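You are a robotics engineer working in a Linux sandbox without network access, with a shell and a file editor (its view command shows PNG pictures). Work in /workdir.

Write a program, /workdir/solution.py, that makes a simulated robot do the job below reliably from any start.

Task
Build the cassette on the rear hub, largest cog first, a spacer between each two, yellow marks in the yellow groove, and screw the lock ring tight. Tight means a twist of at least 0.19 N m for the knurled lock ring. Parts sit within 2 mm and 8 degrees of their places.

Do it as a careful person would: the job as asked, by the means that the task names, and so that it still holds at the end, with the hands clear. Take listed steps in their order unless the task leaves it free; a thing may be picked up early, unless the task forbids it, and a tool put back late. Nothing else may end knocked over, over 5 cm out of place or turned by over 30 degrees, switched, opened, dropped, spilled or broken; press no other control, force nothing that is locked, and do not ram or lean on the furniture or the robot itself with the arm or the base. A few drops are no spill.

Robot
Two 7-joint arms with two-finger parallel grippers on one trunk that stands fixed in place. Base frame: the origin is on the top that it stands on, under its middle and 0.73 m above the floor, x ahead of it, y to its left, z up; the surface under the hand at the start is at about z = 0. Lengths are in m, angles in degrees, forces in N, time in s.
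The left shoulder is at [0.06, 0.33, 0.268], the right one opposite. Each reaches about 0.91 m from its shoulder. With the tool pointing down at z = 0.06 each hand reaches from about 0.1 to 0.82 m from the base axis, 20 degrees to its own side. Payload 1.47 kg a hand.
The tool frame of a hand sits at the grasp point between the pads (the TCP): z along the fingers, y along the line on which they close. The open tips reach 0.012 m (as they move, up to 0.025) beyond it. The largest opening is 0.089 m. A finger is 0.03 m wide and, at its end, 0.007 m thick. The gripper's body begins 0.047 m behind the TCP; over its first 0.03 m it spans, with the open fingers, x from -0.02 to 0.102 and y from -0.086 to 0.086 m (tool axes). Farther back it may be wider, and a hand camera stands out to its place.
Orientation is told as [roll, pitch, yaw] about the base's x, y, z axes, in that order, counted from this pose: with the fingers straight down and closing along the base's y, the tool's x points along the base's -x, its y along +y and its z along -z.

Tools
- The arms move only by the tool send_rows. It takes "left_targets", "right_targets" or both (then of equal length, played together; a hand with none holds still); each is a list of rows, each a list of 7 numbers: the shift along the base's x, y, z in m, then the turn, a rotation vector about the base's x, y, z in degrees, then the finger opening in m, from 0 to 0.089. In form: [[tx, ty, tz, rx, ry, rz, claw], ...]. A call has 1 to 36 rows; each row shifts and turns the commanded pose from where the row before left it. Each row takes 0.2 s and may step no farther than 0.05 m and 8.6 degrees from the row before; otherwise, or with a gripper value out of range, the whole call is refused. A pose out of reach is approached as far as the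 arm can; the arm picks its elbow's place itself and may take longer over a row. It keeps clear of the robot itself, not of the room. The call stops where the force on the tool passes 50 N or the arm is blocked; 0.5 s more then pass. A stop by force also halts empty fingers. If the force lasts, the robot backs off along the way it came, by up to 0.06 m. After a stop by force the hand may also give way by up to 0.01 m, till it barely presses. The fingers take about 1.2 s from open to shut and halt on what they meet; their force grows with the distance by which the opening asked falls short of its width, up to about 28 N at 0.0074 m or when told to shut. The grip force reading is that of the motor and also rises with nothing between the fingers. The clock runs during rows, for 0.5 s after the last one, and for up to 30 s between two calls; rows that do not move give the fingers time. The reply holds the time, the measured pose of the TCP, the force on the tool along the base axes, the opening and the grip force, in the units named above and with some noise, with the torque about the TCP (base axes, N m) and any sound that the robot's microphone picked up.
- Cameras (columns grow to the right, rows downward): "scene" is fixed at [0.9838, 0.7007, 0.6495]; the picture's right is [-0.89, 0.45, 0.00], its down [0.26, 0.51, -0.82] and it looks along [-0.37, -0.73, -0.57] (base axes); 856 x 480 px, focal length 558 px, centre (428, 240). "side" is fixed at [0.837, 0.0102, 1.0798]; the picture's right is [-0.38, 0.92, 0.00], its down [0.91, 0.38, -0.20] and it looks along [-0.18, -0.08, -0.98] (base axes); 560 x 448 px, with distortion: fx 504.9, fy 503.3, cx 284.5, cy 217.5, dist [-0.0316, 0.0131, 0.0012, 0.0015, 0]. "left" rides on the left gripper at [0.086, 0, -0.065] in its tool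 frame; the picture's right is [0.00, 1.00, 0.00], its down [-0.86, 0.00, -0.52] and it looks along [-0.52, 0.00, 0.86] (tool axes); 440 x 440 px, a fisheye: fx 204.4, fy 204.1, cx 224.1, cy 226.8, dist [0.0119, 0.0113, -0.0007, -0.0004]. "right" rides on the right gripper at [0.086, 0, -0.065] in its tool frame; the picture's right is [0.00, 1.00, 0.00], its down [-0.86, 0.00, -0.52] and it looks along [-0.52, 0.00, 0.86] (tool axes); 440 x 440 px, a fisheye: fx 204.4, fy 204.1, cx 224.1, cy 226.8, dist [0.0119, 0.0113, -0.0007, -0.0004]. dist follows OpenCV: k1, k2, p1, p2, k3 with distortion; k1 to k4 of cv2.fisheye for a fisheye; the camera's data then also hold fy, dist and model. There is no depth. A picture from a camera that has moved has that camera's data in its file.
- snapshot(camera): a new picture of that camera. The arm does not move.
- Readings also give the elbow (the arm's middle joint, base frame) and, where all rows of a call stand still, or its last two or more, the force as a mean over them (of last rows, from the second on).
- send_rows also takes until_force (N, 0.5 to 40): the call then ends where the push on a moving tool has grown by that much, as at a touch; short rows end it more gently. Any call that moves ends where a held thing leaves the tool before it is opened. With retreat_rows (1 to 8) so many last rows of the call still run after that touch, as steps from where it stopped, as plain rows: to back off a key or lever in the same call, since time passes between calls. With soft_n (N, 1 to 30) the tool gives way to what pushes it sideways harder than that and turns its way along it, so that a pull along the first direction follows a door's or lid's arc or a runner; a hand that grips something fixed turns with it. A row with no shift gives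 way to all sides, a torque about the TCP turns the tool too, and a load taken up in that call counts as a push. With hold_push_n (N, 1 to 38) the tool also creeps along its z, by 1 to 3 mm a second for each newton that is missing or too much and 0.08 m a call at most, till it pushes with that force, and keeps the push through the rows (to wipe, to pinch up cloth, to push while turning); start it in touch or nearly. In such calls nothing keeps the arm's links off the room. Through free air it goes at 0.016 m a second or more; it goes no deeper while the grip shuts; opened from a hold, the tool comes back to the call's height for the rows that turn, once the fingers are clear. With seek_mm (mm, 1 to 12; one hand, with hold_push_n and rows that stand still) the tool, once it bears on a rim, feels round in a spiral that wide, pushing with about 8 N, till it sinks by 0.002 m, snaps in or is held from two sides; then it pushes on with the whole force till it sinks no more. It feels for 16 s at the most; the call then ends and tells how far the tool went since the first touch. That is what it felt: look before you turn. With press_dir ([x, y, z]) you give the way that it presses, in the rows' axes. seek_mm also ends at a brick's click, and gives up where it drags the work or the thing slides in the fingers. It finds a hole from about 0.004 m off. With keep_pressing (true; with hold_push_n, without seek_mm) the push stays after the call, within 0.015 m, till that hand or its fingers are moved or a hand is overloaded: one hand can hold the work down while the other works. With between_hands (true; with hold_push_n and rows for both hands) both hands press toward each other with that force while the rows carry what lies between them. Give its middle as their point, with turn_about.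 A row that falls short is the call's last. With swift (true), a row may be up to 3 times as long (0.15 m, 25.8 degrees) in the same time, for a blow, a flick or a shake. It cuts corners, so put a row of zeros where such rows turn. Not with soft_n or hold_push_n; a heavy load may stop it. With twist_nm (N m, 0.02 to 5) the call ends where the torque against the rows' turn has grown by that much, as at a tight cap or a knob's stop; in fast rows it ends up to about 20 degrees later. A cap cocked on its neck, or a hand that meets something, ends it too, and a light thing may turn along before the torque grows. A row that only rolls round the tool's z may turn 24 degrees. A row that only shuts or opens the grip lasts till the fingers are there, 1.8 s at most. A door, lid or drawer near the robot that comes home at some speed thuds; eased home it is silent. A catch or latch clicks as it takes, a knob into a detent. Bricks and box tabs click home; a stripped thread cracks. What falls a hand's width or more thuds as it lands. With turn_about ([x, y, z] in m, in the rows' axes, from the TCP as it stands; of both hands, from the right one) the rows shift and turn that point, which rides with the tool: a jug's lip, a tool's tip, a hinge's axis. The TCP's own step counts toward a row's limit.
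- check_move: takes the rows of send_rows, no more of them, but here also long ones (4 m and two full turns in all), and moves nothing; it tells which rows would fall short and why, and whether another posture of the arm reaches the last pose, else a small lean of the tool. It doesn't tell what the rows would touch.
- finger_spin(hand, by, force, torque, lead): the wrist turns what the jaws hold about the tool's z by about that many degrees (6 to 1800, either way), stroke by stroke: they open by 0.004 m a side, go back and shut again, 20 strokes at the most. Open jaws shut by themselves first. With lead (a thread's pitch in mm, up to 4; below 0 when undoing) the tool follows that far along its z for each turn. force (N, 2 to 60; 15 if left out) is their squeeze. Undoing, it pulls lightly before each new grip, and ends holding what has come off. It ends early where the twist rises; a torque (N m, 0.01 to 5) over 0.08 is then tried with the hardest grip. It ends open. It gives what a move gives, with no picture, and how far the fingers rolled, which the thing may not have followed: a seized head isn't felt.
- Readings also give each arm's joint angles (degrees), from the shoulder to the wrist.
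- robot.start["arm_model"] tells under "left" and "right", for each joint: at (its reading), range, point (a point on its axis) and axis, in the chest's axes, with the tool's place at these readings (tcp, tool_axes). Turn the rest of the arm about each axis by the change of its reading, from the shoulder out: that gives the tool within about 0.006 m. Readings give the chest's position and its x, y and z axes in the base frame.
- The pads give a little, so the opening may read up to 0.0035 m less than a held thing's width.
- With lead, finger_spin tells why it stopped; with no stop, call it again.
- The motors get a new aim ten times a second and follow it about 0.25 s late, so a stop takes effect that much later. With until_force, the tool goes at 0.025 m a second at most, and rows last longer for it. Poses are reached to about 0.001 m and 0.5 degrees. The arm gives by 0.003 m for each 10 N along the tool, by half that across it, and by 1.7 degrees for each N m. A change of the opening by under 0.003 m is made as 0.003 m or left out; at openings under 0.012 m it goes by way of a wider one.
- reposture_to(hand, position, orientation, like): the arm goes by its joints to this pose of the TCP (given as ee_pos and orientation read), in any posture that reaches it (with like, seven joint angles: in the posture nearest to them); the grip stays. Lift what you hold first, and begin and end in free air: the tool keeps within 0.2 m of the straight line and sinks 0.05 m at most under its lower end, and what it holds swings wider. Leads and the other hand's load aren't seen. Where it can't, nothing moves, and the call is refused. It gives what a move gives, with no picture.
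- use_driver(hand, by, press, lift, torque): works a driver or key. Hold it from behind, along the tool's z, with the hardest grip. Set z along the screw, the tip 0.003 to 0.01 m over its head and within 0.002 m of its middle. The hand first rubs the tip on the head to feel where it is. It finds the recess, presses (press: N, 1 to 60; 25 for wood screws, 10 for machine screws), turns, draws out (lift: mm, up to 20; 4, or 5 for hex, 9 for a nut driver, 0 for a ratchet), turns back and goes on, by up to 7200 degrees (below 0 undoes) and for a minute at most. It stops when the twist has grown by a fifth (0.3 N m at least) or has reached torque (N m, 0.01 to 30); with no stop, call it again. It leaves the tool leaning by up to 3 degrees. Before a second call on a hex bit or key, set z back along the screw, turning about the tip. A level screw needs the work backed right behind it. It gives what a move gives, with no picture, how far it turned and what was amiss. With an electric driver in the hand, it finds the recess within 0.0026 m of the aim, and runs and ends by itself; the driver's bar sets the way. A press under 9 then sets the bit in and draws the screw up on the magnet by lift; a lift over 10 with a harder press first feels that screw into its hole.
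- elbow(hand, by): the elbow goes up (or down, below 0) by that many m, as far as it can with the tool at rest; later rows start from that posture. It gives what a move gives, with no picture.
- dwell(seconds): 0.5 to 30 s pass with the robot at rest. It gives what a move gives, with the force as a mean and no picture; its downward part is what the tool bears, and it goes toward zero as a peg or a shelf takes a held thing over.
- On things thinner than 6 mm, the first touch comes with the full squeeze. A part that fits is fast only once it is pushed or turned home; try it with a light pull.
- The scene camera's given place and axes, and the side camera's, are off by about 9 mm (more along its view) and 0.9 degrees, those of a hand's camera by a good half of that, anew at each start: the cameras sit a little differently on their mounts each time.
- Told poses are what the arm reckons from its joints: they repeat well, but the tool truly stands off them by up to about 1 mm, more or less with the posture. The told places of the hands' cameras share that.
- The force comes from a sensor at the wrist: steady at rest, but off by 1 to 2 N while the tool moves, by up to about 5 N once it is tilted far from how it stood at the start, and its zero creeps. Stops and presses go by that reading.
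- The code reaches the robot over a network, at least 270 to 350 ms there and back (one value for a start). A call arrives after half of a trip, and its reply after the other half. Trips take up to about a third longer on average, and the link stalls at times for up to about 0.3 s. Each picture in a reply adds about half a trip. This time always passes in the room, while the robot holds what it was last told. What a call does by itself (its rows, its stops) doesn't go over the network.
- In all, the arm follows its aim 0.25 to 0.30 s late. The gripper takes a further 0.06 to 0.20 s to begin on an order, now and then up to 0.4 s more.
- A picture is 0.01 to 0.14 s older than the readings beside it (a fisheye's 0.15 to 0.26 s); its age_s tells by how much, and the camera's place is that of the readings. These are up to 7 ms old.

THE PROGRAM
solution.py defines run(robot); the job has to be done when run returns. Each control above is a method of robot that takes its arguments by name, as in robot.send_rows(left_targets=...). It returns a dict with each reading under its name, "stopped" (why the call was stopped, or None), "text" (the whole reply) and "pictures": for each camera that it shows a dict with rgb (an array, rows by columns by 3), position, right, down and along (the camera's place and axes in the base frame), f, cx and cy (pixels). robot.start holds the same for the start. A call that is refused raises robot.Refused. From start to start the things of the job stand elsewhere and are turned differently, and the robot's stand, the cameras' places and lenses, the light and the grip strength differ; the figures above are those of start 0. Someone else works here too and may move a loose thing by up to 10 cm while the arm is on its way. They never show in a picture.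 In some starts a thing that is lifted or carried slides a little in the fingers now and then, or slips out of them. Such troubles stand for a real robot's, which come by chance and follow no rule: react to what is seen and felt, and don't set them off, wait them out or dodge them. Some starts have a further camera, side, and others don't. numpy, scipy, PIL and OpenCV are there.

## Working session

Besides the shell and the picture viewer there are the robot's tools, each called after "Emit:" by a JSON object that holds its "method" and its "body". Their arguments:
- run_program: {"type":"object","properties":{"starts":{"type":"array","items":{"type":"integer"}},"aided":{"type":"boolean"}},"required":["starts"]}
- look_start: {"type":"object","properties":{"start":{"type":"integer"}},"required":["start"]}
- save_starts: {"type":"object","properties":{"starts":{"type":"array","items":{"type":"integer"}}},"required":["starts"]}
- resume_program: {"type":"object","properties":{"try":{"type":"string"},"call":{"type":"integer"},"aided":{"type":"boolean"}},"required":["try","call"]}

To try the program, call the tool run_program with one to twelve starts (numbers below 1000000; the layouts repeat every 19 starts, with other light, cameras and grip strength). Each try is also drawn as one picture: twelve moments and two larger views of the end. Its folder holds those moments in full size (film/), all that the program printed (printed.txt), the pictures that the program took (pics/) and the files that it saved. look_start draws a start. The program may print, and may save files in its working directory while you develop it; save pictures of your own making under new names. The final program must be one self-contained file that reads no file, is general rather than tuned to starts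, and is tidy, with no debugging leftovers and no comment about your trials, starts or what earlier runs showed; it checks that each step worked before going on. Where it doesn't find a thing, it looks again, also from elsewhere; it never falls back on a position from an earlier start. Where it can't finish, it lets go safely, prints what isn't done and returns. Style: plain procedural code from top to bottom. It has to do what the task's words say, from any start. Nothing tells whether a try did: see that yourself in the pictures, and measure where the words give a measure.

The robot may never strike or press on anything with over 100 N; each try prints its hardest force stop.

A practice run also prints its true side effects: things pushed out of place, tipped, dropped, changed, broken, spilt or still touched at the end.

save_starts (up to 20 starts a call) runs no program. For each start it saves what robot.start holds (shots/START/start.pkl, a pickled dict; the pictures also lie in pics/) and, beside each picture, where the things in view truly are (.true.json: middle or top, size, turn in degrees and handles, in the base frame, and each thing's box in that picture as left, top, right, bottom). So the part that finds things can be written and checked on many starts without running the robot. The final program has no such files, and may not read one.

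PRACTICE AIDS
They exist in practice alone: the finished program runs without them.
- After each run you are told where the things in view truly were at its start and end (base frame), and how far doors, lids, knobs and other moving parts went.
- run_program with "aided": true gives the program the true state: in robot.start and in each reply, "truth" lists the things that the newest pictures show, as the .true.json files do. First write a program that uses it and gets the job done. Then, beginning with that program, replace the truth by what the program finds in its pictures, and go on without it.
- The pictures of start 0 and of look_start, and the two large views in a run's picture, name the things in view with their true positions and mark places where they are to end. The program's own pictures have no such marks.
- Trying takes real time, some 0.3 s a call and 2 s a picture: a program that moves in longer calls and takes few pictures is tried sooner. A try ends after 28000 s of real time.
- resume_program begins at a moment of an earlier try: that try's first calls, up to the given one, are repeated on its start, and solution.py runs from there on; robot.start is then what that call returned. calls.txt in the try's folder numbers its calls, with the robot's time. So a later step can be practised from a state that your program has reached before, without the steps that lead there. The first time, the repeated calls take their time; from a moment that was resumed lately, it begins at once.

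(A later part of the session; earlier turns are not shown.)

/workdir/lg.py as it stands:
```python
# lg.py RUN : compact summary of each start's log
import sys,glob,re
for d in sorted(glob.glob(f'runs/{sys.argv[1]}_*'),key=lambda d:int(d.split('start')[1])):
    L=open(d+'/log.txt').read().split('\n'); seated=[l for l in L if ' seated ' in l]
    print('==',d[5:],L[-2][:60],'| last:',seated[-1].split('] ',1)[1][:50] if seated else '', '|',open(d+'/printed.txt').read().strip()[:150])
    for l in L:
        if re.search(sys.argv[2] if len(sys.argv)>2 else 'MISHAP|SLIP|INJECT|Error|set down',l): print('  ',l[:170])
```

Emit:
{"method": "run_program", "body": {"starts": [20,29,30,31,32,33,34,35,36,37,41,44], "aided": true}}

```text
start 20: the program ran to its end; ended at 5454 s after 1143 calls; force stops 0; side effects: cs cog21 was dropped, not set down; cs cog24 was dropped, not set down; cs cog28 was dropped, not set down; picture: runs/022_start20/film.png
truly, at the start (base frame, m): rear hub middle [0.583, 0.136, 0.068], turned 84.0 degrees; twenty eight tooth cog middle [0.472, -0.218, 0.067], turned -74.0 degrees; twenty four tooth cog middle [0.522, -0.204, 0.059], turned -74.0 degrees; twenty one tooth cog middle [0.672, -0.161, 0.053], turned -74.0 degrees; eighteen tooth cog middle [0.572, -0.189, 0.047], turned -74.0 degrees; sixteen tooth cog middle [0.622, -0.175, 0.043], turned -74.0 degrees; fourteen tooth cog middle [0.448, -0.09, 0.022], turned 141.0 degrees; thirteen tooth cog middle [0.624, -0.039, 0.022], turned 56.0 degrees; twelve tooth cog middle [0.536, -0.065, 0.022], turned 176.0 degrees; cassette spacer middle [0.668, 0.283, 0.023], turned 86.0 degrees; cassette spacer middle [0.674, 0.363, 0.023], turned 86.0 degrees; cassette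 spacer middle [0.68, 0.443, 0.023], turned 86.0 degrees; cassette spacer middle [0.589, 0.289, 0.023], turned 86.0 degrees; cassette spacer middle [0.594, 0.369, 0.023], turned 86.0 degrees; cassette spacer middle [0.6, 0.448, 0.023], turned 86.0 degrees; cassette spacer middle [0.509, 0.294, 0.023], turned 86.0 degrees
truly, at the end (base frame, m): rear hub middle [0.583, 0.136, 0.068], turned 84.0 degrees; twenty eight tooth cog middle [0.583, 0.136, 0.093], turned 82.0 degrees; twenty four tooth cog middle [0.583, 0.136, 0.098], turned 83.0 degrees; twenty one tooth cog middle [0.53, 0.091, 0.055], turned 121.0 degrees; eighteen tooth cog middle [0.572, -0.189, 0.047], turned -74.0 degrees; sixteen tooth cog middle [0.622, -0.175, 0.043], turned -74.0 degrees; fourteen tooth cog middle [0.447, -0.09, 0.022], turned 141.0 degrees; thirteen tooth cog middle [0.625, -0.04, 0.022], turned 58.0 degrees; twelve tooth cog middle [0.538, -0.05, 0.02], turned -178.0 degrees; cassette spacer middle [0.583, 0.136, 0.095], turned -6.0 degrees; cassette spacer middle [0.674, 0.363, 0.023], turned 86.0 degrees; cassette spacer middle [0.68, 0.443, 0.023], turned 86.0 degrees; cassette spacer middle [0.583, 0.136, 0.1], turned -4.0 degrees; cassette spacer middle [0.594, 0.369, 0.023], turned 86.0 degrees; cassette spacer middle [0.6, 0.448, 0.023], turned 86.0 degrees; cassette spacer middle [0.509, 0.294, 0.023], turned 86.0 degrees
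Stopped at 21: it would not go into its place. Not fitted: [21, 'spacer 3', 18, 'spacer 4', 16, 'spacer 5', 14, 'spacer 6', 13, 'spacer 7', 12, 'lock ring']

start 29: the program ran to its end; ended at 1364 s after 638 calls; force stops 0; side effects: none; picture: runs/022_start29/film.png
truly, at the start (base frame, m): rear hub middle [0.549, 0.095, 0.068], turned -86.0 degrees; twenty eight tooth cog middle [0.497, -0.209, 0.067], turned -90.0 degrees; twenty four tooth cog middle [0.549, -0.209, 0.059], turned -90.0 degrees; twenty one tooth cog middle [0.705, -0.21, 0.053], turned -90.0 degrees; eighteen tooth cog middle [0.601, -0.209, 0.047], turned -90.0 degrees; sixteen tooth cog middle [0.653, -0.21, 0.043], turned -90.0 degrees; fourteen tooth cog middle [0.51, -0.079, 0.022], turned 125.0 degrees; thirteen tooth cog middle [0.694, -0.08, 0.022], turned 40.0 degrees; twelve tooth cog middle [0.602, -0.079, 0.022], turned 160.0 degrees; cassette spacer middle [0.685, 0.256, 0.023], turned 96.0 degrees; cassette spacer middle [0.677, 0.335, 0.023], turned 96.0 degrees; cassette spacer middle [0.669, 0.415, 0.023], turned 96.0 degrees; cassette spacer middle [0.605, 0.248, 0.023], turned 96.0 degrees; cassette spacer middle [0.597, 0.328, 0.023], turned 96.0 degrees; cassette spacer middle [0.59, 0.407, 0.023], turned 96.0 degrees; cassette spacer middle [0.525, 0.24, 0.023], turned 96.0 degrees
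truly, at the end (base frame, m): rear hub middle [0.549, 0.095, 0.068], turned -86.0 degrees; twenty eight tooth cog middle [0.549, 0.095, 0.093], turned -87.0 degrees; twenty four tooth cog middle [0.549, 0.095, 0.098], turned -86.0 degrees; twenty one tooth cog middle [0.549, 0.095, 0.103], turned -86.0 degrees; eighteen tooth cog middle [0.549, 0.095, 0.107], turned -85.0 degrees; sixteen tooth cog middle [0.549, 0.095, 0.112], turned -86.0 degrees; fourteen tooth cog middle [0.549, 0.095, 0.116], turned -86.0 degrees; thirteen tooth cog middle [0.549, 0.095, 0.121], turned -86.0 degrees; twelve tooth cog middle [0.549, 0.094, 0.126], turned -87.0 degrees; cassette spacer middle [0.549, 0.094, 0.105], turned 95.0 degrees; cassette spacer middle [0.549, 0.095, 0.114], turned 88.0 degrees; cassette spacer middle [0.549, 0.094, 0.124], turned 87.0 degrees; cassette spacer middle [0.549, 0.094, 0.1], turned -72.0 degrees; cassette spacer middle [0.549, 0.094, 0.109], turned 9.0 degrees; cassette spacer middle [0.549, 0.094, 0.119], turned 88.0 degrees; cassette spacer middle [0.549, 0.095, 0.095], turned 8.0 degrees

start 30: the program ran to its end; ended at 1267 s after 635 calls; force stops 0; side effects: none; picture: runs/022_start30/film.png
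truly, at the start (base frame, m): rear hub middle [0.564, -0.012, 0.068], turned 101.0 degrees; twenty eight tooth cog middle [0.477, -0.294, 0.067], turned -90.0 degrees; twenty four tooth cog middle [0.529, -0.294, 0.059], turned -90.0 degrees; twenty one tooth cog middle [0.685, -0.295, 0.053], turned -90.0 degrees; eighteen tooth cog middle [0.581, -0.294, 0.047], turned -90.0 degrees; sixteen tooth cog middle [0.633, -0.294, 0.043], turned -90.0 degrees; fourteen tooth cog middle [0.489, -0.164, 0.022], turned 125.0 degrees; thirteen tooth cog middle [0.673, -0.165, 0.022], turned 40.0 degrees; twelve tooth cog middle [0.581, -0.164, 0.022], turned 160.0 degrees; cassette spacer middle [0.646, 0.134, 0.023], turned 83.0 degrees; cassette spacer middle [0.655, 0.214, 0.023], turned 83.0 degrees; cassette spacer middle [0.665, 0.293, 0.023], turned 83.0 degrees; cassette spacer middle [0.567, 0.144, 0.023], turned 83.0 degrees; cassette spacer middle [0.576, 0.223, 0.023], turned 83.0 degrees; cassette spacer middle [0.585, 0.303, 0.023], turned 83.0 degrees; cassette spacer middle [0.487, 0.153, 0.023], turned 83.0 degrees
truly, at the end (base frame, m): rear hub middle [0.564, -0.012, 0.068], turned 101.0 degrees; twenty eight tooth cog middle [0.558, -0.017, 0.123], turned 106.0 degrees; twenty four tooth cog middle [0.53, -0.293, 0.06], turned -91.0 degrees; twenty one tooth cog middle [0.686, -0.295, 0.053], turned -91.0 degrees; eighteen tooth cog middle [0.582, -0.293, 0.047], turned -91.0 degrees; sixteen tooth cog middle [0.634, -0.294, 0.043], turned -91.0 degrees; fourteen tooth cog middle [0.482, -0.161, 0.021], turned 124.0 degrees; thirteen tooth cog middle [0.676, -0.165, 0.022], turned 39.0 degrees; twelve tooth cog middle [0.584, -0.163, 0.022],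 turned 159.0 degrees; cassette spacer middle [0.646, 0.134, 0.023], turned 83.0 degrees; cassette spacer middle [0.655, 0.214, 0.023], turned 83.0 degrees; cassette spacer middle [0.665, 0.293, 0.023], turned 83.0 degrees; cassette spacer middle [0.567, 0.144, 0.023], turned 83.0 degrees; cassette spacer middle [0.576, 0.223, 0.023], turned 83.0 degrees; cassette spacer middle [0.585, 0.303, 0.023], turned 83.0 degrees; cassette spacer middle [0.487, 0.153, 0.023], turned 83.0 degrees
Stopped at 28: it would not go into its place. Not fitted: [28, 'spacer 1', 24, 'spacer 2', 21, 'spacer 3', 18, 'spacer 4', 16, 'spacer 5', 14, 'spacer 6', 13, 'spacer 7', 12, 'lock ring']

start 31: the program ran to its end; ended at 1394 s after 648 calls; force stops 0; side effects: none; picture: runs/022_start31/film.png
truly, at the start (base frame, m): rear hub middle [0.445, -0.03, 0.068], turned 79.0 degrees; twenty eight tooth cog middle [0.386, -0.316, 0.067], turned -93.0 degrees; twenty four tooth cog middle [0.438, -0.319, 0.059], turned -93.0 degrees; twenty one tooth cog middle [0.594, -0.326, 0.053], turned -93.0 degrees; eighteen tooth cog middle [0.49, -0.321, 0.047], turned -93.0 degrees; sixteen tooth cog middle [0.542, -0.324, 0.043], turned -93.0 degrees; fourteen tooth cog middle [0.404, -0.187, 0.022], turned 122.0 degrees; thirteen tooth cog middle [0.588, -0.196, 0.022], turned 37.0 degrees; twelve tooth cog middle [0.496, -0.191, 0.022], turned 157.0 degrees; cassette spacer middle [0.554, 0.139, 0.023], turned 83.0 degrees; cassette spacer middle [0.563, 0.218, 0.023], turned 83.0 degrees; cassette spacer middle [0.573, 0.298, 0.023], turned 83.0 degrees; cassette spacer middle [0.474, 0.149, 0.023], turned 83.0 degrees; cassette spacer middle [0.484, 0.228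, 0.023], turned 83.0 degrees; cassette spacer middle [0.494, 0.307, 0.023], turned 83.0 degrees; cassette spacer middle [0.395, 0.158, 0.023], turned 83.0 degrees
truly, at the end (base frame, m): rear hub middle [0.442, -0.027, 0.068], turned 77.0 degrees; twenty eight tooth cog middle [0.442, -0.027, 0.093], turned 76.0 degrees; twenty four tooth cog middle [0.442, -0.027, 0.098], turned 77.0 degrees; twenty one tooth cog middle [0.442, -0.027, 0.103], turned 76.0 degrees; eighteen tooth cog middle [0.442, -0.026, 0.107], turned 76.0 degrees; sixteen tooth cog middle [0.442, -0.027, 0.112], turned 77.0 degrees; fourteen tooth cog middle [0.442, -0.027, 0.116], turned 78.0 degrees; thirteen tooth cog middle [0.442, -0.027, 0.121], turned 76.0 degrees; twelve tooth cog middle [0.442, -0.027, 0.126], turned 78.0 degrees; cassette spacer middle [0.443, -0.027, 0.095], turned 84.0 degrees; cassette spacer middle [0.442, -0.027, 0.109], turned 86.0 degrees; cassette spacer middle [0.442, -0.027, 0.119], turned 1.0 degrees; cassette spacer middle [0.442, -0.027, 0.1], turned 82.0 degrees; cassette spacer middle [0.442, -0.027, 0.114], turned 65.0 degrees; cassette spacer middle [0.442, -0.027, 0.124], turned -161.0 degrees; cassette spacer middle [0.442, -0.027, 0.105], turned 85.0 degrees

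start 32: the program ran to its end; ended at 1171 s after 518 calls; force stops 0; side effects: none; picture: runs/022_start32/film.png
truly, at the start (base frame, m): rear hub middle [0.554, 0.026, 0.068], turned 81.0 degrees; twenty eight tooth cog middle [0.475, -0.272, 0.067], turned -96.0 degrees; twenty four tooth cog middle [0.527, -0.277, 0.059], turned -96.0 degrees; twenty one tooth cog middle [0.682, -0.293, 0.053], turned -96.0 degrees; eighteen tooth cog middle [0.578, -0.282, 0.047], turned -96.0 degrees; sixteen tooth cog middle [0.63, -0.287, 0.043], turned -96.0 degrees; fourteen tooth cog middle [0.5, -0.144, 0.022], turned 119.0 degrees; thirteen tooth cog middle [0.683, -0.162, 0.022], turned 34.0 degrees; twelve tooth cog middle [0.591, -0.153, 0.022], turned 154.0 degrees; cassette spacer middle [0.692, 0.201, 0.023], turned 98.0 degrees; cassette spacer middle [0.681, 0.28, 0.023], turned 98.0 degrees; cassette spacer middle [0.669, 0.359, 0.023], turned 98.0 degrees; cassette spacer middle [0.613, 0.189, 0.023], turned 98.0 degrees; cassette spacer middle [0.601, 0.269, 0.023], turned 98.0 degrees; cassette spacer middle [0.59, 0.348, 0.023], turned 98.0 degrees; cassette spacer middle [0.534, 0.178, 0.023], turned 98.0 degrees
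truly, at the end (base frame, m): rear hub middle [0.554, 0.026, 0.068], turned 81.0 degrees; twenty eight tooth cog middle [0.554, 0.026, 0.093], turned 81.0 degrees; twenty four tooth cog middle [0.554, 0.026, 0.098], turned 82.0 degrees; twenty one tooth cog middle [0.554, 0.026, 0.103], turned 82.0 degrees; eighteen tooth cog middle [0.554, 0.026, 0.107], turned 80.0 degrees; sixteen tooth cog middle [0.554, 0.026, 0.112], turned 81.0 degrees; fourteen tooth cog middle [0.554, 0.026, 0.116], turned 81.0 degrees; thirteen tooth cog middle [0.554, 0.026, 0.121], turned 82.0 degrees; twelve tooth cog middle [0.554, 0.026, 0.126], turned 81.0 degrees; cassette spacer middle [0.554, 0.026, 0.105], turned 91.0 degrees; cassette spacer middle [0.554, 0.026, 0.114], turned 5.0 degrees; cassette spacer middle [0.554, 0.026, 0.124], turned 98.0 degrees; cassette spacer middle [0.554, 0.026, 0.1], turned 97.0 degrees; cassette spacer middle [0.554, 0.026, 0.109], turned 13.0 degrees; cassette spacer middle [0.554, 0.026, 0.119], turned 99.0 degrees; cassette spacer middle [0.554, 0.026, 0.095], turned 99.0 degrees

start 33: the program ran to its end; ended at 1581 s after 737 calls; force stops 0; side effects: none; picture: runs/022_start33/film.png
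truly, at the start (base frame, m): rear hub middle [0.591, 0.093, 0.068], turned 81.0 degrees; twenty eight tooth cog middle [0.477, -0.236, 0.067], turned -95.0 degrees; twenty four tooth cog middle [0.529, -0.24, 0.059], turned -95.0 degrees; twenty one tooth cog middle [0.684, -0.252, 0.053], turned -95.0 degrees; eighteen tooth cog middle [0.581, -0.244, 0.047], turned -95.0 degrees; sixteen tooth cog middle [0.633, -0.248, 0.043], turned -95.0 degrees; fourteen tooth cog middle [0.499, -0.107, 0.022], turned 120.0 degrees; thirteen tooth cog middle [0.683, -0.122, 0.022], turned 35.0 degrees; twelve tooth cog middle [0.591, -0.115, 0.022], turned 155.0 degrees; cassette spacer middle [0.678, 0.272, 0.023], turned 101.0 degrees; cassette spacer middle [0.662, 0.35, 0.023], turned 101.0 degrees; cassette spacer middle [0.646, 0.429, 0.023], turned 101.0 degrees; cassette spacer middle [0.599, 0.256, 0.023], turned 101.0 degrees; cassette spacer middle [0.584, 0.335, 0.023], turned 101.0 degrees; cassette spacer middle [0.568, 0.413, 0.023], turned 101.0 degrees; cassette spacer middle [0.521, 0.241, 0.023], turned 101.0 degrees
truly, at the end (base frame, m): rear hub middle [0.589, 0.092, 0.068], turned 82.0 degrees; twenty eight tooth cog middle [0.589, 0.092, 0.093], turned 82.0 degrees; twenty four tooth cog middle [0.589, 0.092, 0.098], turned -98.0 degrees; twenty one tooth cog middle [0.589, 0.092, 0.103], turned 82.0 degrees; eighteen tooth cog middle [0.589, 0.092, 0.107], turned 82.0 degrees; sixteen tooth cog middle [0.589, 0.092, 0.112], turned 82.0 degrees; fourteen tooth cog middle [0.588, 0.092, 0.116], turned 81.0 degrees; thirteen tooth cog middle [0.589, 0.092, 0.121], turned 83.0 degrees; twelve tooth cog middle [0.589, 0.092, 0.126], turned 82.0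 degrees; cassette spacer middle [0.589, 0.092, 0.105], turned 91.0 degrees; cassette spacer middle [0.589, 0.092, 0.114], turned 90.0 degrees; cassette spacer middle [0.589, 0.091, 0.124], turned 92.0 degrees; cassette spacer middle [0.589, 0.092, 0.1], turned 104.0 degrees; cassette spacer middle [0.589, 0.092, 0.109], turned 11.0 degrees; cassette spacer middle [0.589, 0.092, 0.119], turned 90.0 degrees; cassette spacer middle [0.589, 0.092, 0.095], turned -78.0 degrees

start 34: the program ran to its end; ended at 1399 s after 613 calls; force stops 0; side effects: none; picture: runs/022_start34/film.png
truly, at the start (base frame, m): rear hub middle [0.567, 0.079, 0.068], turned -88.0 degrees; twenty eight tooth cog middle [0.476, -0.246, 0.067], turned -83.0 degrees; twenty four tooth cog middle [0.527, -0.24, 0.059], turned -83.0 degrees; twenty one tooth cog middle [0.682, -0.221, 0.053], turned -83.0 degrees; eighteen tooth cog middle [0.579, -0.233, 0.047], turned -83.0 degrees; sixteen tooth cog middle [0.63, -0.227, 0.043], turned -83.0 degrees; fourteen tooth cog middle [0.472, -0.116, 0.022], turned 132.0 degrees; thirteen tooth cog middle [0.654, -0.093, 0.022], turned 47.0 degrees; twelve tooth cog middle [0.563, -0.104, 0.022], turned 167.0 degrees; cassette spacer middle [0.65, 0.224, 0.023], turned 83.0 degrees; cassette spacer middle [0.659, 0.304, 0.023], turned 83.0 degrees; cassette spacer middle [0.669, 0.383, 0.023], turned 83.0 degrees; cassette spacer middle [0.571, 0.234, 0.023], turned 83.0 degrees; cassette spacer middle [0.58, 0.313, 0.023], turned 83.0 degrees; cassette spacer middle [0.589, 0.393, 0.023], turned 83.0 degrees; cassette spacer middle [0.491, 0.243, 0.023], turned 83.0 degrees
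truly, at the end (base frame, m): rear hub middle [0.567, 0.079, 0.068], turned -88.0 degrees; twenty eight tooth cog middle [0.566, 0.079, 0.093], turned -88.0 degrees; twenty four tooth cog middle [0.567, 0.079, 0.098], turned -88.0 degrees; twenty one tooth cog middle [0.567, 0.079, 0.103], turned -89.0 degrees; eighteen tooth cog middle [0.567, 0.08, 0.107], turned -88.0 degrees; sixteen tooth cog middle [0.567, 0.08, 0.112], turned -88.0 degrees; fourteen tooth cog middle [0.567, 0.079, 0.116], turned -87.0 degrees; thirteen tooth cog middle [0.567, 0.079, 0.121], turned -87.0 degrees; twelve tooth cog middle [0.567, 0.079, 0.126], turned -87.0 degrees; cassette spacer middle [0.567, 0.079, 0.095], turned -88.0 degrees; cassette spacer middle [0.567, 0.079, 0.109], turned -8.0 degrees; cassette spacer middle [0.567, 0.079, 0.119], turned -7.0 degrees; cassette spacer middle [0.567, 0.079, 0.1], turned -96.0 degrees; cassette spacer middle [0.567, 0.079, 0.114], turned 82.0 degrees; cassette spacer middle [0.567, 0.079, 0.124], turned -7.0 degrees; cassette spacer middle [0.567, 0.079, 0.105], turned 65.0 degrees

start 35: the program ran to its end; ended at 1416 s after 653 calls; force stops 0; side effects: none; picture: runs/022_start35/film.png
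truly, at the start (base frame, m): rear hub middle [0.553, -0.028, 0.068], turned 102.0 degrees; twenty eight tooth cog middle [0.481, -0.317, 0.067], turned -93.0 degrees; twenty four tooth cog middle [0.532, -0.32, 0.059], turned -93.0 degrees; twenty one tooth cog middle [0.688, -0.328, 0.053], turned -93.0 degrees; eighteen tooth cog middle [0.584, -0.323, 0.047], turned -93.0 degrees; sixteen tooth cog middle [0.636, -0.325, 0.043], turned -93.0 degrees; fourteen tooth cog middle [0.5, -0.187, 0.022], turned 122.0 degrees; thirteen tooth cog middle [0.684, -0.198, 0.022], turned 37.0 degrees; twelve tooth cog middle [0.592, -0.193, 0.022], turned 157.0 degrees; cassette spacer middle [0.646, 0.117, 0.023], turned 87.0 degrees; cassette spacer middle [0.65, 0.197, 0.023], turned 87.0 degrees; cassette spacer middle [0.654, 0.277, 0.023], turned 87.0 degrees; cassette spacer middle [0.566, 0.122, 0.023], turned 87.0 degrees; cassette spacer middle [0.57, 0.202, 0.023], turned 87.0 degrees; cassette spacer middle [0.574, 0.281, 0.023], turned 87.0 degrees; cassette spacer middle [0.486, 0.126, 0.023], turned 87.0 degrees
truly, at the end (base frame, m): rear hub middle [0.549, -0.032, 0.068], turned 102.0 degrees; twenty eight tooth cog middle [0.549, -0.031, 0.093], turned 103.0 degrees; twenty four tooth cog middle [0.549, -0.032, 0.098], turned 103.0 degrees; twenty one tooth cog middle [0.549, -0.032, 0.103], turned 102.0 degrees; eighteen tooth cog middle [0.549, -0.032, 0.107], turned 101.0 degrees; sixteen tooth cog middle [0.549, -0.031, 0.112], turned 101.0 degrees; fourteen tooth cog middle [0.549, -0.032, 0.116], turned 103.0 degrees; thirteen tooth cog middle [0.549, -0.032, 0.121], turned 102.0 degrees; twelve tooth cog middle [0.549, -0.032, 0.126], turned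 101.0 degrees; cassette spacer middle [0.549, -0.032, 0.095], turned -90.0 degrees; cassette spacer middle [0.549, -0.032, 0.109], turned 79.0 degrees; cassette spacer middle [0.549, -0.032, 0.119], turned -2.0 degrees; cassette spacer middle [0.549, -0.032, 0.1], turned 91.0 degrees; cassette spacer middle [0.549, -0.032, 0.114], turned 30.0 degrees; cassette spacer middle [0.55, -0.032, 0.124], turned 9.0 degrees; cassette spacer middle [0.549, -0.032, 0.105], turned 54.0 degrees

start 36: the program ran to its end; ended at 1500 s after 632 calls; force stops 0; side effects: none; picture: runs/022_start36/film.png
truly, at the start (base frame, m): rear hub middle [0.595, 0.083, 0.068], turned 85.0 degrees; twenty eight tooth cog middle [0.473, -0.199, 0.067], turned -100.0 degrees; twenty four tooth cog middle [0.525, -0.208, 0.059], turned -100.0 degrees; twenty one tooth cog middle [0.678, -0.236, 0.053], turned -100.0 degrees; eighteen tooth cog middle [0.576, -0.218, 0.047], turned -100.0 degrees; sixteen tooth cog middle [0.627, -0.227, 0.043], turned -100.0 degrees; fourteen tooth cog middle [0.508, -0.073, 0.022], turned 115.0 degrees; thirteen tooth cog middle [0.69, -0.106, 0.022], turned 30.0 degrees; twelve tooth cog middle [0.599, -0.09, 0.022], turned 150.0 degrees; cassette spacer middle [0.652, 0.224, 0.023], turned 82.0 degrees; cassette spacer middle [0.663, 0.303, 0.023], turned 82.0 degrees; cassette spacer middle [0.674, 0.383, 0.023], turned 82.0 degrees; cassette spacer middle [0.573, 0.235, 0.023], turned 82.0 degrees; cassette spacer middle [0.584, 0.314, 0.023], turned 82.0 degrees; cassette spacer middle [0.595, 0.394, 0.023], turned 82.0 degrees; cassette spacer middle [0.494, 0.246, 0.023], turned 82.0 degrees
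truly, at the end (base frame, m): rear hub middle [0.603, 0.091, 0.068], turned 94.0 degrees; twenty eight tooth cog middle [0.602, 0.091, 0.093], turned 95.0 degrees; twenty four tooth cog middle [0.602, 0.091, 0.098], turned 95.0 degrees; twenty one tooth cog middle [0.603, 0.091, 0.103], turned 94.0 degrees; eighteen tooth cog middle [0.66, -0.007, 0.001], turned -148.0 degrees; sixteen tooth cog middle [0.637, -0.235, 0.043], turned -103.0 degrees; fourteen tooth cog middle [0.526, -0.077, 0.022], turned 112.0 degrees; thirteen tooth cog middle [0.706, -0.119, 0.022], turned 28.0 degrees; twelve tooth cog middle [0.616, -0.097, 0.022], turned 148.0 degrees; cassette spacer middle [0.602, 0.091, 0.095], turned 15.0 degrees; cassette spacer middle [0.663, 0.304, 0.023], turned 82.0 degrees; cassette spacer middle [0.675, 0.383, 0.023], turned 82.0 degrees; cassette spacer middle [0.603, 0.091, 0.1], turned -81.0 degrees; cassette spacer middle [0.584, 0.315, 0.023], turned 82.0 degrees; cassette spacer middle [0.596, 0.394, 0.023], turned 82.0 degrees; cassette spacer middle [0.603, 0.091, 0.105], turned 9.0 degrees
Stopped at 18: it would not go into its place. Not fitted: [18, 'spacer 4', 16, 'spacer 5', 14, 'spacer 6', 13, 'spacer 7', 12, 'lock ring']

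start 37: the program ran to its end; ended at 1427 s after 664 calls; force stops 0; side effects: none; picture: runs/022_start37/film.png
truly, at the start (base frame, m): rear hub middle [0.539, 0.015, 0.068], turned 96.0 degrees; twenty eight tooth cog middle [0.472, -0.287, 0.067], turned -84.0 degrees; twenty four tooth cog middle [0.524, -0.282, 0.059], turned -84.0 degrees; twenty one tooth cog middle [0.679, -0.266, 0.053], turned -84.0 degrees; eighteen tooth cog middle [0.575, -0.277, 0.047], turned -84.0 degrees; sixteen tooth cog middle [0.627, -0.272, 0.043], turned -84.0 degrees; fourteen tooth cog middle [0.471, -0.157, 0.022], turned 131.0 degrees; thirteen tooth cog middle [0.654, -0.138, 0.022], turned 46.0 degrees; twelve tooth cog middle [0.562, -0.148, 0.022], turned 166.0 degrees; cassette spacer middle [0.671, 0.191, 0.023], turned 94.0 degrees; cassette spacer middle [0.665, 0.271, 0.023], turned 94.0 degrees; cassette spacer middle [0.658, 0.351, 0.023], turned 94.0 degrees; cassette spacer middle [0.591, 0.185, 0.023], turned 94.0 degrees; cassette spacer middle [0.585, 0.265, 0.023], turned 94.0 degrees; cassette spacer middle [0.579, 0.345, 0.023], turned 94.0 degrees; cassette spacer middle [0.511, 0.179, 0.023], turned 94.0 degrees
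truly, at the end (base frame, m): rear hub middle [0.539, 0.015, 0.068], turned 96.0 degrees; twenty eight tooth cog middle [0.539, 0.015, 0.093], turned 95.0 degrees; twenty four tooth cog middle [0.539, 0.015, 0.098], turned 96.0 degrees; twenty one tooth cog middle [0.539, 0.015, 0.103], turned 96.0 degrees; eighteen tooth cog middle [0.539, 0.015, 0.107], turned 95.0 degrees; sixteen tooth cog middle [0.539, 0.015, 0.112], turned 95.0 degrees; fourteen tooth cog middle [0.539, 0.015, 0.116], turned 95.0 degrees; thirteen tooth cog middle [0.539, 0.015, 0.121], turned 95.0 degrees; twelve tooth cog middle [0.539, 0.015, 0.126], turned 96.0 degrees; cassette spacer middle [0.539, 0.015, 0.105], turned 85.0 degrees; cassette spacer middle [0.539, 0.015, 0.114], turned 88.0 degrees; cassette spacer middle [0.539, 0.015, 0.124], turned 78.0 degrees; cassette spacer middle [0.539, 0.015, 0.1], turned 93.0 degrees; cassette spacer middle [0.539, 0.015, 0.109], turned 86.0 degrees; cassette spacer middle [0.539, 0.015, 0.119], turned 27.0 degrees; cassette spacer middle [0.539, 0.015, 0.095], turned 93.0 degrees

start 41: the program ran to its end; ended at 1144 s after 513 calls; force stops 0; side effects: none; picture: runs/022_start41/film.png
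truly, at the start (base frame, m): rear hub middle [0.569, 0.019, 0.068], turned 97.0 degrees; twenty eight tooth cog middle [0.474, -0.279, 0.067], turned -90.0 degrees; twenty four tooth cog middle [0.526, -0.279, 0.059], turned -90.0 degrees; twenty one tooth cog middle [0.682, -0.28, 0.053], turned -90.0 degrees; eighteen tooth cog middle [0.578, -0.28, 0.047], turned -90.0 degrees; sixteen tooth cog middle [0.63, -0.28, 0.043], turned -90.0 degrees; fourteen tooth cog middle [0.487, -0.149, 0.022], turned 125.0 degrees; thirteen tooth cog middle [0.671, -0.15, 0.022], turned 40.0 degrees; twelve tooth cog middle [0.579, -0.15, 0.022], turned 160.0 degrees; cassette spacer middle [0.659, 0.163, 0.023], turned 84.0 degrees; cassette spacer middle [0.667, 0.242, 0.023], turned 84.0 degrees; cassette spacer middle [0.674, 0.322, 0.023], turned 84.0 degrees; cassette spacer middle [0.579, 0.17, 0.023], turned 84.0 degrees; cassette spacer middle [0.587, 0.25, 0.023], turned 84.0 degrees; cassette spacer middle [0.595, 0.33, 0.023], turned 84.0 degrees; cassette spacer middle [0.499, 0.178, 0.023], turned 84.0 degrees
truly, at the end (base frame, m): rear hub middle [0.569, 0.019, 0.068], turned 97.0 degrees; twenty eight tooth cog middle [0.569, 0.019, 0.093], turned 98.0 degrees; twenty four tooth cog middle [0.569, 0.019, 0.098], turned 98.0 degrees; twenty one tooth cog middle [0.569, 0.019, 0.103], turned 97.0 degrees; eighteen tooth cog middle [0.569, 0.019, 0.107], turned 97.0 degrees; sixteen tooth cog middle [0.569, 0.02, 0.112], turned 98.0 degrees; fourteen tooth cog middle [0.569, 0.019, 0.116], turned 96.0 degrees; thirteen tooth cog middle [0.569, 0.019, 0.121], turned 97.0 degrees; twelve tooth cog middle [0.569, 0.019, 0.126], turned 98.0 degrees; cassette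 spacer middle [0.569, 0.019, 0.095], turned -87.0 degrees; cassette spacer middle [0.569, 0.019, 0.109], turned 72.0 degrees; cassette spacer middle [0.569, 0.02, 0.119], turned 72.0 degrees; cassette spacer middle [0.569, 0.019, 0.1], turned -91.0 degrees; cassette spacer middle [0.569, 0.019, 0.114], turned 80.0 degrees; cassette spacer middle [0.569, 0.019, 0.124], turned 73.0 degrees; cassette spacer middle [0.569, 0.019, 0.105], turned 86.0 degrees

start 44: the program ran to its end; ended at 1221 s after 527 calls; force stops 0; side effects: none; picture: runs/022_start44/film.png
truly, at the start (base frame, m): rear hub middle [0.516, 0.079, 0.068], turned 77.0 degrees; twenty eight tooth cog middle [0.43, -0.242, 0.067], turned -93.0 degrees; twenty four tooth cog middle [0.482, -0.245, 0.059], turned -93.0 degrees; twenty one tooth cog middle [0.638, -0.252, 0.053], turned -93.0 degrees; eighteen tooth cog middle [0.534, -0.247, 0.047], turned -93.0 degrees; sixteen tooth cog middle [0.586, -0.249, 0.043], turned -93.0 degrees; fourteen tooth cog middle [0.448, -0.113, 0.022], turned 122.0 degrees; thirteen tooth cog middle [0.632, -0.121, 0.022], turned 37.0 degrees; twelve tooth cog middle [0.54, -0.117, 0.022], turned 157.0 degrees; cassette spacer middle [0.614, 0.226, 0.023], turned 87.0 degrees; cassette spacer middle [0.619, 0.306, 0.023], turned 87.0 degrees; cassette spacer middle [0.624, 0.386, 0.023], turned 87.0 degrees; cassette spacer middle [0.534, 0.231, 0.023], turned 87.0 degrees; cassette spacer middle [0.539, 0.311, 0.023], turned 87.0 degrees; cassette spacer middle [0.544, 0.39, 0.023], turned 87.0 degrees; cassette spacer middle [0.454, 0.236, 0.023], turned 87.0 degrees
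truly, at the end (base frame, m): rear hub middle [0.515, 0.079, 0.068], turned 77.0 degrees; twenty eight tooth cog middle [0.515, 0.079, 0.093], turned 78.0 degrees; twenty four tooth cog middle [0.516, 0.079, 0.098], turned 76.0 degrees; twenty one tooth cog middle [0.516, 0.079, 0.103], turned 76.0 degrees; eighteen tooth cog middle [0.516, 0.079, 0.107], turned 77.0 degrees; sixteen tooth cog middle [0.515, 0.079, 0.112], turned 77.0 degrees; fourteen tooth cog middle [0.516, 0.079, 0.116], turned 76.0 degrees; thirteen tooth cog middle [0.515, 0.079, 0.121], turned 77.0 degrees; twelve tooth cog middle [0.515, 0.079, 0.126], turned 77.0 degrees; cassette spacer middle [0.516, 0.079, 0.095], turned -96.0 degrees; cassette spacer middle [0.515, 0.079, 0.109], turned 88.0 degrees; cassette spacer middle [0.516, 0.079, 0.119], turned 37.0 degrees; cassette spacer middle [0.515, 0.079, 0.1], turned -93.0 degrees; cassette spacer middle [0.515, 0.079, 0.114], turned -1.0 degrees; cassette spacer middle [0.515, 0.079, 0.124], turned 7.0 degrees; cassette spacer middle [0.515, 0.079, 0.105], turned 52.0 degrees
```

```bash
cd /workdir; python3 lg.py 022 'MISHAP|INJECT|Error' | cut -c1-190
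```

```text
== 022_start20 [5454s c1143 p339] real 7759.73 | last: seated 21 0.132 [-0.61 -0.04  2.07] 0.421 -0.142 | Stopped at 21: it would not go into its place. Not fitted: [21, 'spacer 3', 18, 'spa
   [88s c50 p18] INJECT right 4 10
   [94s c52 p18] MISHAP 28 the part slipped out of the right hand
   [154s c75 p22] MISHAP 28 the part slipped out of the right hand
   [249s c99 p28] MISHAP 28 the fingers did not get the part
   [306s c121 p32] MISHAP 28 the part slipped out of the left hand
   [347s c139 p36] MISHAP 28 the part is no longer there
   [415s c164 p40] MISHAP 28 the part slipped out of the left hand
   [475s c185 p44] MISHAP 28 the fingers did not get the part
   [534s c207 p48] MISHAP 28 the fingers did not get the part
   [595s c229 p52] MISHAP 28 the fingers did not get the part
   [662s c254 p56] MISHAP 28 the part slipped out of the left hand
   [716s c273 p60] MISHAP 28 the fingers did not get the part
   [874s c348 p74] MISHAP spacer 1 not in place
   [914s c367 p78] INJECT right 6 12
   [949s c379 p79] INJECT left 6 12
   [954s c381 p79] MISHAP 24 the part slipped out of the left hand
   [1268s c434 p97] MISHAP 24 the part slipped out of the right hand
   [1474s c528 p114] INJECT left 3 11
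   [1479s c530 p114] MISHAP 21 the part slipped out of the left hand
   [1755s c574 p129] MISHAP 21 the fingers met something beside the part
   [2025s c617 p144] MISHAP 21 the fingers met something beside the part
   [2297s c661 p159] MISHAP 21 the fingers met something beside the part
   [2576s c705 p174] MISHAP 21 the fingers met something beside the part
   [2847s c751 p189] MISHAP 21 the fingers met something beside the part
   [3095s c791 p204] MISHAP 21 neither hand can get at it
   [3349s c829 p219] MISHAP 21 neither hand can get at it
   [3609s c868 p234] MISHAP 21 neither hand can get at it
   [3860s c906 p249] MISHAP 21 neither hand can get at it
   [4118s c944 p264] MISHAP 21 neither hand can get at it
   [4382s c982 p279] MISHAP 21 neither hand can get at it
   [4636s c1020 p294] MISHAP 21 neither hand can get at it
   [4921s c1063 p309] MISHAP 21 the fingers met something beside the part
   [5172s c1103 p324] MISHAP 21 neither hand can get at it
   [5426s c1141 p339] MISHAP 21 neither hand can get at it
== 022_start29 [1364s c638 p156] real 1910.72 | last: seated 12 0.884 [-0.06 -0.22  0.55] 0.151 -0.107 | 
   [415s c205 p54] MISHAP spacer 2 the end of the hub is not seen
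   [713s c352 p86] INJECT left 2 8
   [717s c354 p86] MISHAP spacer 4 the part slipped out of the left hand
   [1176s c587 p146] MISHAP spacer 7 the end of the hub is not seen
== 022_start30 [1266s c635 p281] real 1157.65 | last: seated 28 0.104 [-0.17 -1.88  0.64] 0.889 -0.613 | Stopped at 28: it would not go into its place. Not fitted: [28, 'spacer 1', 24, 'spac
   [100s c53 p18] INJECT right 4 13
   [106s c55 p18] MISHAP 28 the part slipped out of the right hand
   [187s c76 p24] MISHAP 28 the fingers did not get the part
   [309s c136 p47] MISHAP 28 the end of the hub is not seen
   [383s c175 p65] MISHAP 28 the end of the hub is not seen
   [456s c213 p83] MISHAP 28 the end of the hub is not seen
   [525s c251 p101] MISHAP 28 the end of the hub is not seen
   [602s c289 p119] MISHAP 28 the end of the hub is not seen
   [669s c327 p137] MISHAP 28 the end of the hub is not seen
   [745s c365 p155] MISHAP 28 the end of the hub is not seen
   [814s c403 p173] MISHAP 28 the end of the hub is not seen
   [890s c442 p191] MISHAP 28 the end of the hub is not seen
   [959s c480 p209] MISHAP 28 the end of the hub is not seen
   [1033s c518 p227] MISHAP 28 the end of the hub is not seen
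   [1107s c556 p245] MISHAP 28 the end of the hub is not seen
   [1184s c594 p263] MISHAP 28 the end of the hub is not seen
   [1259s c632 p281] MISHAP 28 the end of the hub is not seen
== 022_start31 [1394s c648 p130] real 2032.36 | last: seated 12 0.872 [-0.08  0.13  0.73] 0.36 -1.34 | 
   [131s c63 p19] INJECT left 0 6
   [788s c380 p78] INJECT left 2 8
   [793s c382 p78] MISHAP spacer 5 the part slipped out of the left hand
   [1053s c516 p106] INJECT left 3 9
   [1057s c518 p106] MISHAP spacer 7 the part slipped out of the left hand
   [1106s c543 p111] INJECT left 1 11
   [1114s c549 p112] MISHAP spacer 7 the part does not sit straight in the fingers
   [1120s c552 p112] MISHAP spacer 7 the part slipped out of the left hand
== 022_start32 [1171s c518 p101] real 1745.91 | last: seated 12 0.787 [ 0.03 -0.29  0.64] 0.271 -0.226 | 
   [612s c290 p56] MISHAP spacer 4 not in place
   [868s c413 p79] MISHAP spacer 6 not in place
   [975s c466 p91] MISHAP spacer 7 not in place
== 022_start33 [1581s c737 p187] real 2157.44 | last: seated 12 0.889 [0.13 0.25 0.37] 0.435 1.12 | 
   [281s c143 p44] MISHAP spacer 1 the end of the hub is not seen
   [310s c157 p47] INJECT right 6 12
   [315s c159 p47] MISHAP 24 the part slipped out of the right hand
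   [548s c268 p76] MISHAP spacer 2 the end of the hub is not seen
   [712s c347 p93] MISHAP spacer 3 not in place
   [916s c447 p121] MISHAP spacer 4 the end of the hub is not seen
   [1040s c501 p130] INJECT left 2 8
   [1045s c503 p130] MISHAP spacer 5 the part slipped out of the left hand
   [1276s c631 p166] MISHAP spacer 6 the end of the hub is not seen
   [1321s c652 p171] INJECT right 5 14
   [1328s c656 p171] MISHAP 13 the part slipped out of the right hand
   [1473s c728 p187] INJECT left 10 16
== 022_start34 [1399s c613 p120] real 2054.72 | last: seated 12 0.893 [ 0.23 -0.15  0.83] 0.148 0.507 | 
   [534s c246 p49] INJECT right 1 7
   [538s c248 p49] MISHAP 18 the part slipped out of the right hand
   [815s c368 p68] INJECT left 5 11
   [821s c370 p68] MISHAP spacer 5 the part slipped out of the left hand
   [1142s c534 p106] INJECT right 2 13
   [1147s c536 p106] MISHAP 12 the part slipped out of the right hand
   [1243s c578 p115] MISHAP lock ring the fingers did not get the part
== 022_start35 [1416s c653 p170] real 1991.58 | last: seated 12 0.879 [ 0.32 -0.11  0.41] 0.752 -0.731 | 
   [272s c136 p43] MISHAP spacer 1 the end of the hub is not seen
   [633s c312 p83] MISHAP spacer 3 the end of the hub is not seen
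   [815s c400 p106] MISHAP spacer 4 not in place
   [1018s c500 p134] MISHAP spacer 5 the end of the hub is not seen
   [1060s c519 p139] INJECT right 1 15
   [1067s c523 p139] MISHAP 14 the part slipped out of the right hand
== 022_start36 [1500s c632 p129] real 1599.57 | last: seated 18 0.267 [-0.03 -0.03 -4.09] 0.116 1.04 | Stopped at 18: it would not go into its place. Not fitted: [18, 'spacer 4', 16, 'spacer
   [194s c92 p24] INJECT left 17 23
   [201s c94 p24] MISHAP spacer 1 the part slipped out of the left hand
   [315s c142 p33] INJECT left 9 15
   [437s c199 p43] INJECT right 6 12
   [484s c217 p45] INJECT left 1 7
   [547s c246 p50] INJECT left 1 7
   [551s c248 p50] MISHAP spacer 3 the part slipped out of the left hand
   [673s c310 p61] INJECT right 6 12
   [679s c312 p61] MISHAP 18 the part slipped out of the right hand
   [777s c339 p67] MISHAP 18 the fingers did not get the part
   [832s c359 p71] MISHAP 18 the fingers did not get the part
   [872s c377 p75] MISHAP 18 the fingers did not get the part
   [924s c395 p79] MISHAP 18 the fingers did not get the part
   [976s c414 p83] MISHAP 18 the fingers did not get the part
   [1057s c446 p93] MISHAP 18 the fingers did not get the part
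   [1107s c466 p97] MISHAP 18 the fingers did not get the part
   [1158s c486 p101] MISHAP 18 the fingers did not get the part
   [1204s c506 p105] MISHAP 18 the fingers did not get the part
   [1254s c527 p109] MISHAP 18 the fingers did not get the part
   [1300s c547 p113] MISHAP 18 the fingers did not get the part
   [1346s c567 p117] MISHAP 18 the fingers did not get the part
   [1390s c587 p121] MISHAP 18 the fingers did not get the part
   [1440s c608 p125] MISHAP 18 the fingers did not get the part
   [1488s c628 p129] MISHAP 18 the fingers did not get the part
== 022_start37 [1427s c664 p161] real 2161.64 | last: seated 12 0.804 [0.09 0.18 0.59] 0.103 0.764 | 
   [906s c437 p94] INJECT left 2 8
   [911s c439 p94] MISHAP spacer 6 the part slipped out of the left hand
   [941s c453 p98] INJECT left 4 10
   [946s c455 p98] MISHAP spacer 6 the part slipped out of the left hand
   [1055s c516 p121] MISHAP spacer 6 the end of the hub is not seen
   [1234s c613 p151] MISHAP spacer 7 the end of the hub is not seen
== 022_start41 [1144s c513 p103] real 1812.99 | last: seated 12 0.949 [-0.24 -0.17  0.54] 0.338 0.521 | 
== 022_start44 [1221s c527 p105] real 1839.17 | last: seated 12 0.911 [-0.11  0.23  0.51] 0.273 0.295 | 
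```

```bash
cd /workdir; echo spacer-seated; grep -h ' seated spacer' runs/022_*/log.txt | awk '{print $6, $7}' | sort -k1,1n -k2,2n | awk '{a[$1]=a[$1]" "sprintf("%.2f",$2)} END{for(k in a) print k, a[k]}' | sort; echo; grep -h -B1 -A6 'spacer 4 not in place' runs/022_start32/log.txt | cut -c1-140;  sed -n '/closed left 0.04/,/MISHAP/p' runs/022_start35/log.txt | head -16 | cut -c1-150; grep -B6 'MISHAP lock' runs/022_start34/log.txt | cut -c1-150; echo; sed -n '/INJECT right 6 12/,$p' runs/022_start36/log.txt | grep 'grip \|touched\|closed' | sed -n '12,36p' | cut -c1-120; grep -h elbow runs/022_*/log.txt | awk '{print $5}' | sort -n | head -5 | tr '\n' ' '
```

```text
spacer-seated
1  0.06 0.30 0.49 0.83 0.89 0.91 0.94 1.00 1.00 1.00 1.00 1.00 1.00
2  0.67 0.78 0.83 0.91 0.92 0.94 1.00 1.00 1.00 1.00 1.00
3  0.13 0.17 0.65 0.70 0.72 0.77 0.83 0.85 0.98 1.00 1.00 1.00
4  0.05 0.20 0.30 0.49 0.81 0.84 0.87 0.96 0.98 0.98 1.00 1.00
5  0.06 0.11 0.15 0.57 0.59 0.60 0.74 0.85 0.89 0.94 0.96 0.98
6  0.07 0.09 0.31 0.42 0.55 0.56 0.69 0.73 0.80 0.92 1.00 1.00
7  0.07 0.10 0.41 0.60 0.61 0.61 0.89 0.92 0.93 0.95 0.96 0.98

[612s c290 p56] seated spacer 4 0.304 [0.14 0.2  0.53] 0.122 0
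[612s c290 p56] MISHAP spacer 4 not in place
[619s c294 p57] hub 0.652 [0.17 0.14 0.  ]
[619s c294 p57] seated spacer 4 0.196 [-0.05 -0.    0.07] 0.0115 0
[622s c296 p58] hub 1.00 [-0.37  0.19  0.  ]
[631s c298 p58] press 0 [ 0.39  0.82 -0.52]
[631s c298 p58] pressed -0.525 [-0.6  0.4  1.1]
[642s c305 p60] find 16 0.41 [-0.6  -0.14  1.87] 89.51
[189s c90 p24] closed left 0.0416 [-0.1  0.1  0.3]
[198s c94 p25] hub 0.966 [-0.23  1.07 -0.  ]
[198s c94 p25] in hand 0.837 [-0.92  0.1  -0.  ] [-0.42 -0.12 -0.  ]
[198s c94 p25] release 4.10 98.10
[206s c97 p25] lower 120.00 121.17 False [-0.2  0.3  0. ]
[209s c98 p25] lower 97.10 97.96 False [-0.9  2.   3.2]
[213s c102 p26] hub 0.408 [ 0.05 -1.62  0.  ]
[232s c112 p31] hub survey left 0.611 [-0. -0. -0. -0.  0.  0.] [552.03 -28.36   0.  ] 11.39
[234s c114 p32] hub 0.372 [ 0.55 -1.39  0.  ]
[252s c124 p37] hub survey left 0.565 [-0. -0. -0. -0.  0.  0.] [552.3  -28.38   0.  ] 11.38
[254s c126 p38] hub 0.478 [-0.13 -1.07  0.  ]
[272s c136 p43] hub survey left 0.551 [-0. -0. -0. -0.  0.  0.] [552.23 -28.2    0.  ] 11.37
[272s c136 p43] MISHAP spacer 1 the end of the hub is not seen
[554s c266 p64] closed left 0.0416 [-0.2  0.2  0.3]
[560s c270 p65] hub 0.983 [-0.59  0.8  -0.  ]
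[560s c270 p65] in hand 0.845 [-0.34  0.79  0.26] [0. 0. 0.]
[1226s c572 p114] find lock ring 0.78 [ 0.84  0.73 -0.48] 0.303
[1226s c572 p114] grip left 0.277 -50.00 0.303
[1229s c573 p114] elbow 0.562 [  5.5  -1.8  -9.8 125.4  -0.3  56.2 -54.3]
[1235s c575 p115] before grip 0.864 [-1.52  1.04  0.01] 
[1239s c576 p115] moved in 0.737 False
[1241s c577 p115] closed left 0 [ 0.4  0.1 -0.2]
[1243s c578 p115] MISHAP lock ring the fingers did not get the part

[770s c336 p67] touched [ 0.83 -0.95 -4.46]
[774s c338 p67] closed left 0.0661 [-2.4  1.4 10.2]
[802s c351 p70] grip right -3.41 79.01 25.00
[820s c354 p71] before grip 0.905 [-0.62  0.02  0.05] lying
[826s c356 p71] touched [-0.32 -0.18 -1.94]
[830s c358 p71] closed right 0 [ 0.6 -0.1  1.2]
[854s c371 p74] grip right -19.43 78.51 15.50
[863s c374 p75] before grip 0.806 [-1.25 -0.15  0.14] 
[870s c376 p75] closed right 0.0243 [ 1.  -0.6  3.8]
[896s c389 p78] grip right -16.65 105.67 16.12
[914s c392 p79] before grip 0.876 [-0.35 -0.16 -0.02] 
[921s c394 p79] closed right 0 [ 1.  -0.5  6.2]
[948s c407 p82] grip right -18.00 107.02 16.19
[966s c410 p83] before grip 0.889 [-0.94 -0.29  0.23] 
[973s c413 p83] closed right 0.0448 [-4.3 -4.1 23.6]
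[1025s c438 p92] grip right -5.18 116.63 25.00
[1044s c441 p93] before grip 0.714 [-0.51 -0.37  0.03] lying
[1050s c443 p93] touched [ 0.39 -0.39 -1.78]
[1054s c445 p93] closed right 0 [ 0.6 -0.4  1.1]
[1083s c458 p96] grip right -8.18 121.55 25.00
[1094s c461 p97] before grip 0.756 [-0.4  -0.29  0.03] lying
[1101s c463 p97] touched [ 0.87  0.07 -2.71]
[1105s c465 p97] closed right 0 [ 0.4 -0.7  1.3]
[1134s c478 p100] grip right -10.66 89.53 25.00
[1145s c481 p101] before grip 0.703 [-0.53 -0.45  0.01] lying
0.382 0.385 0.386 0.395 0.399 
```

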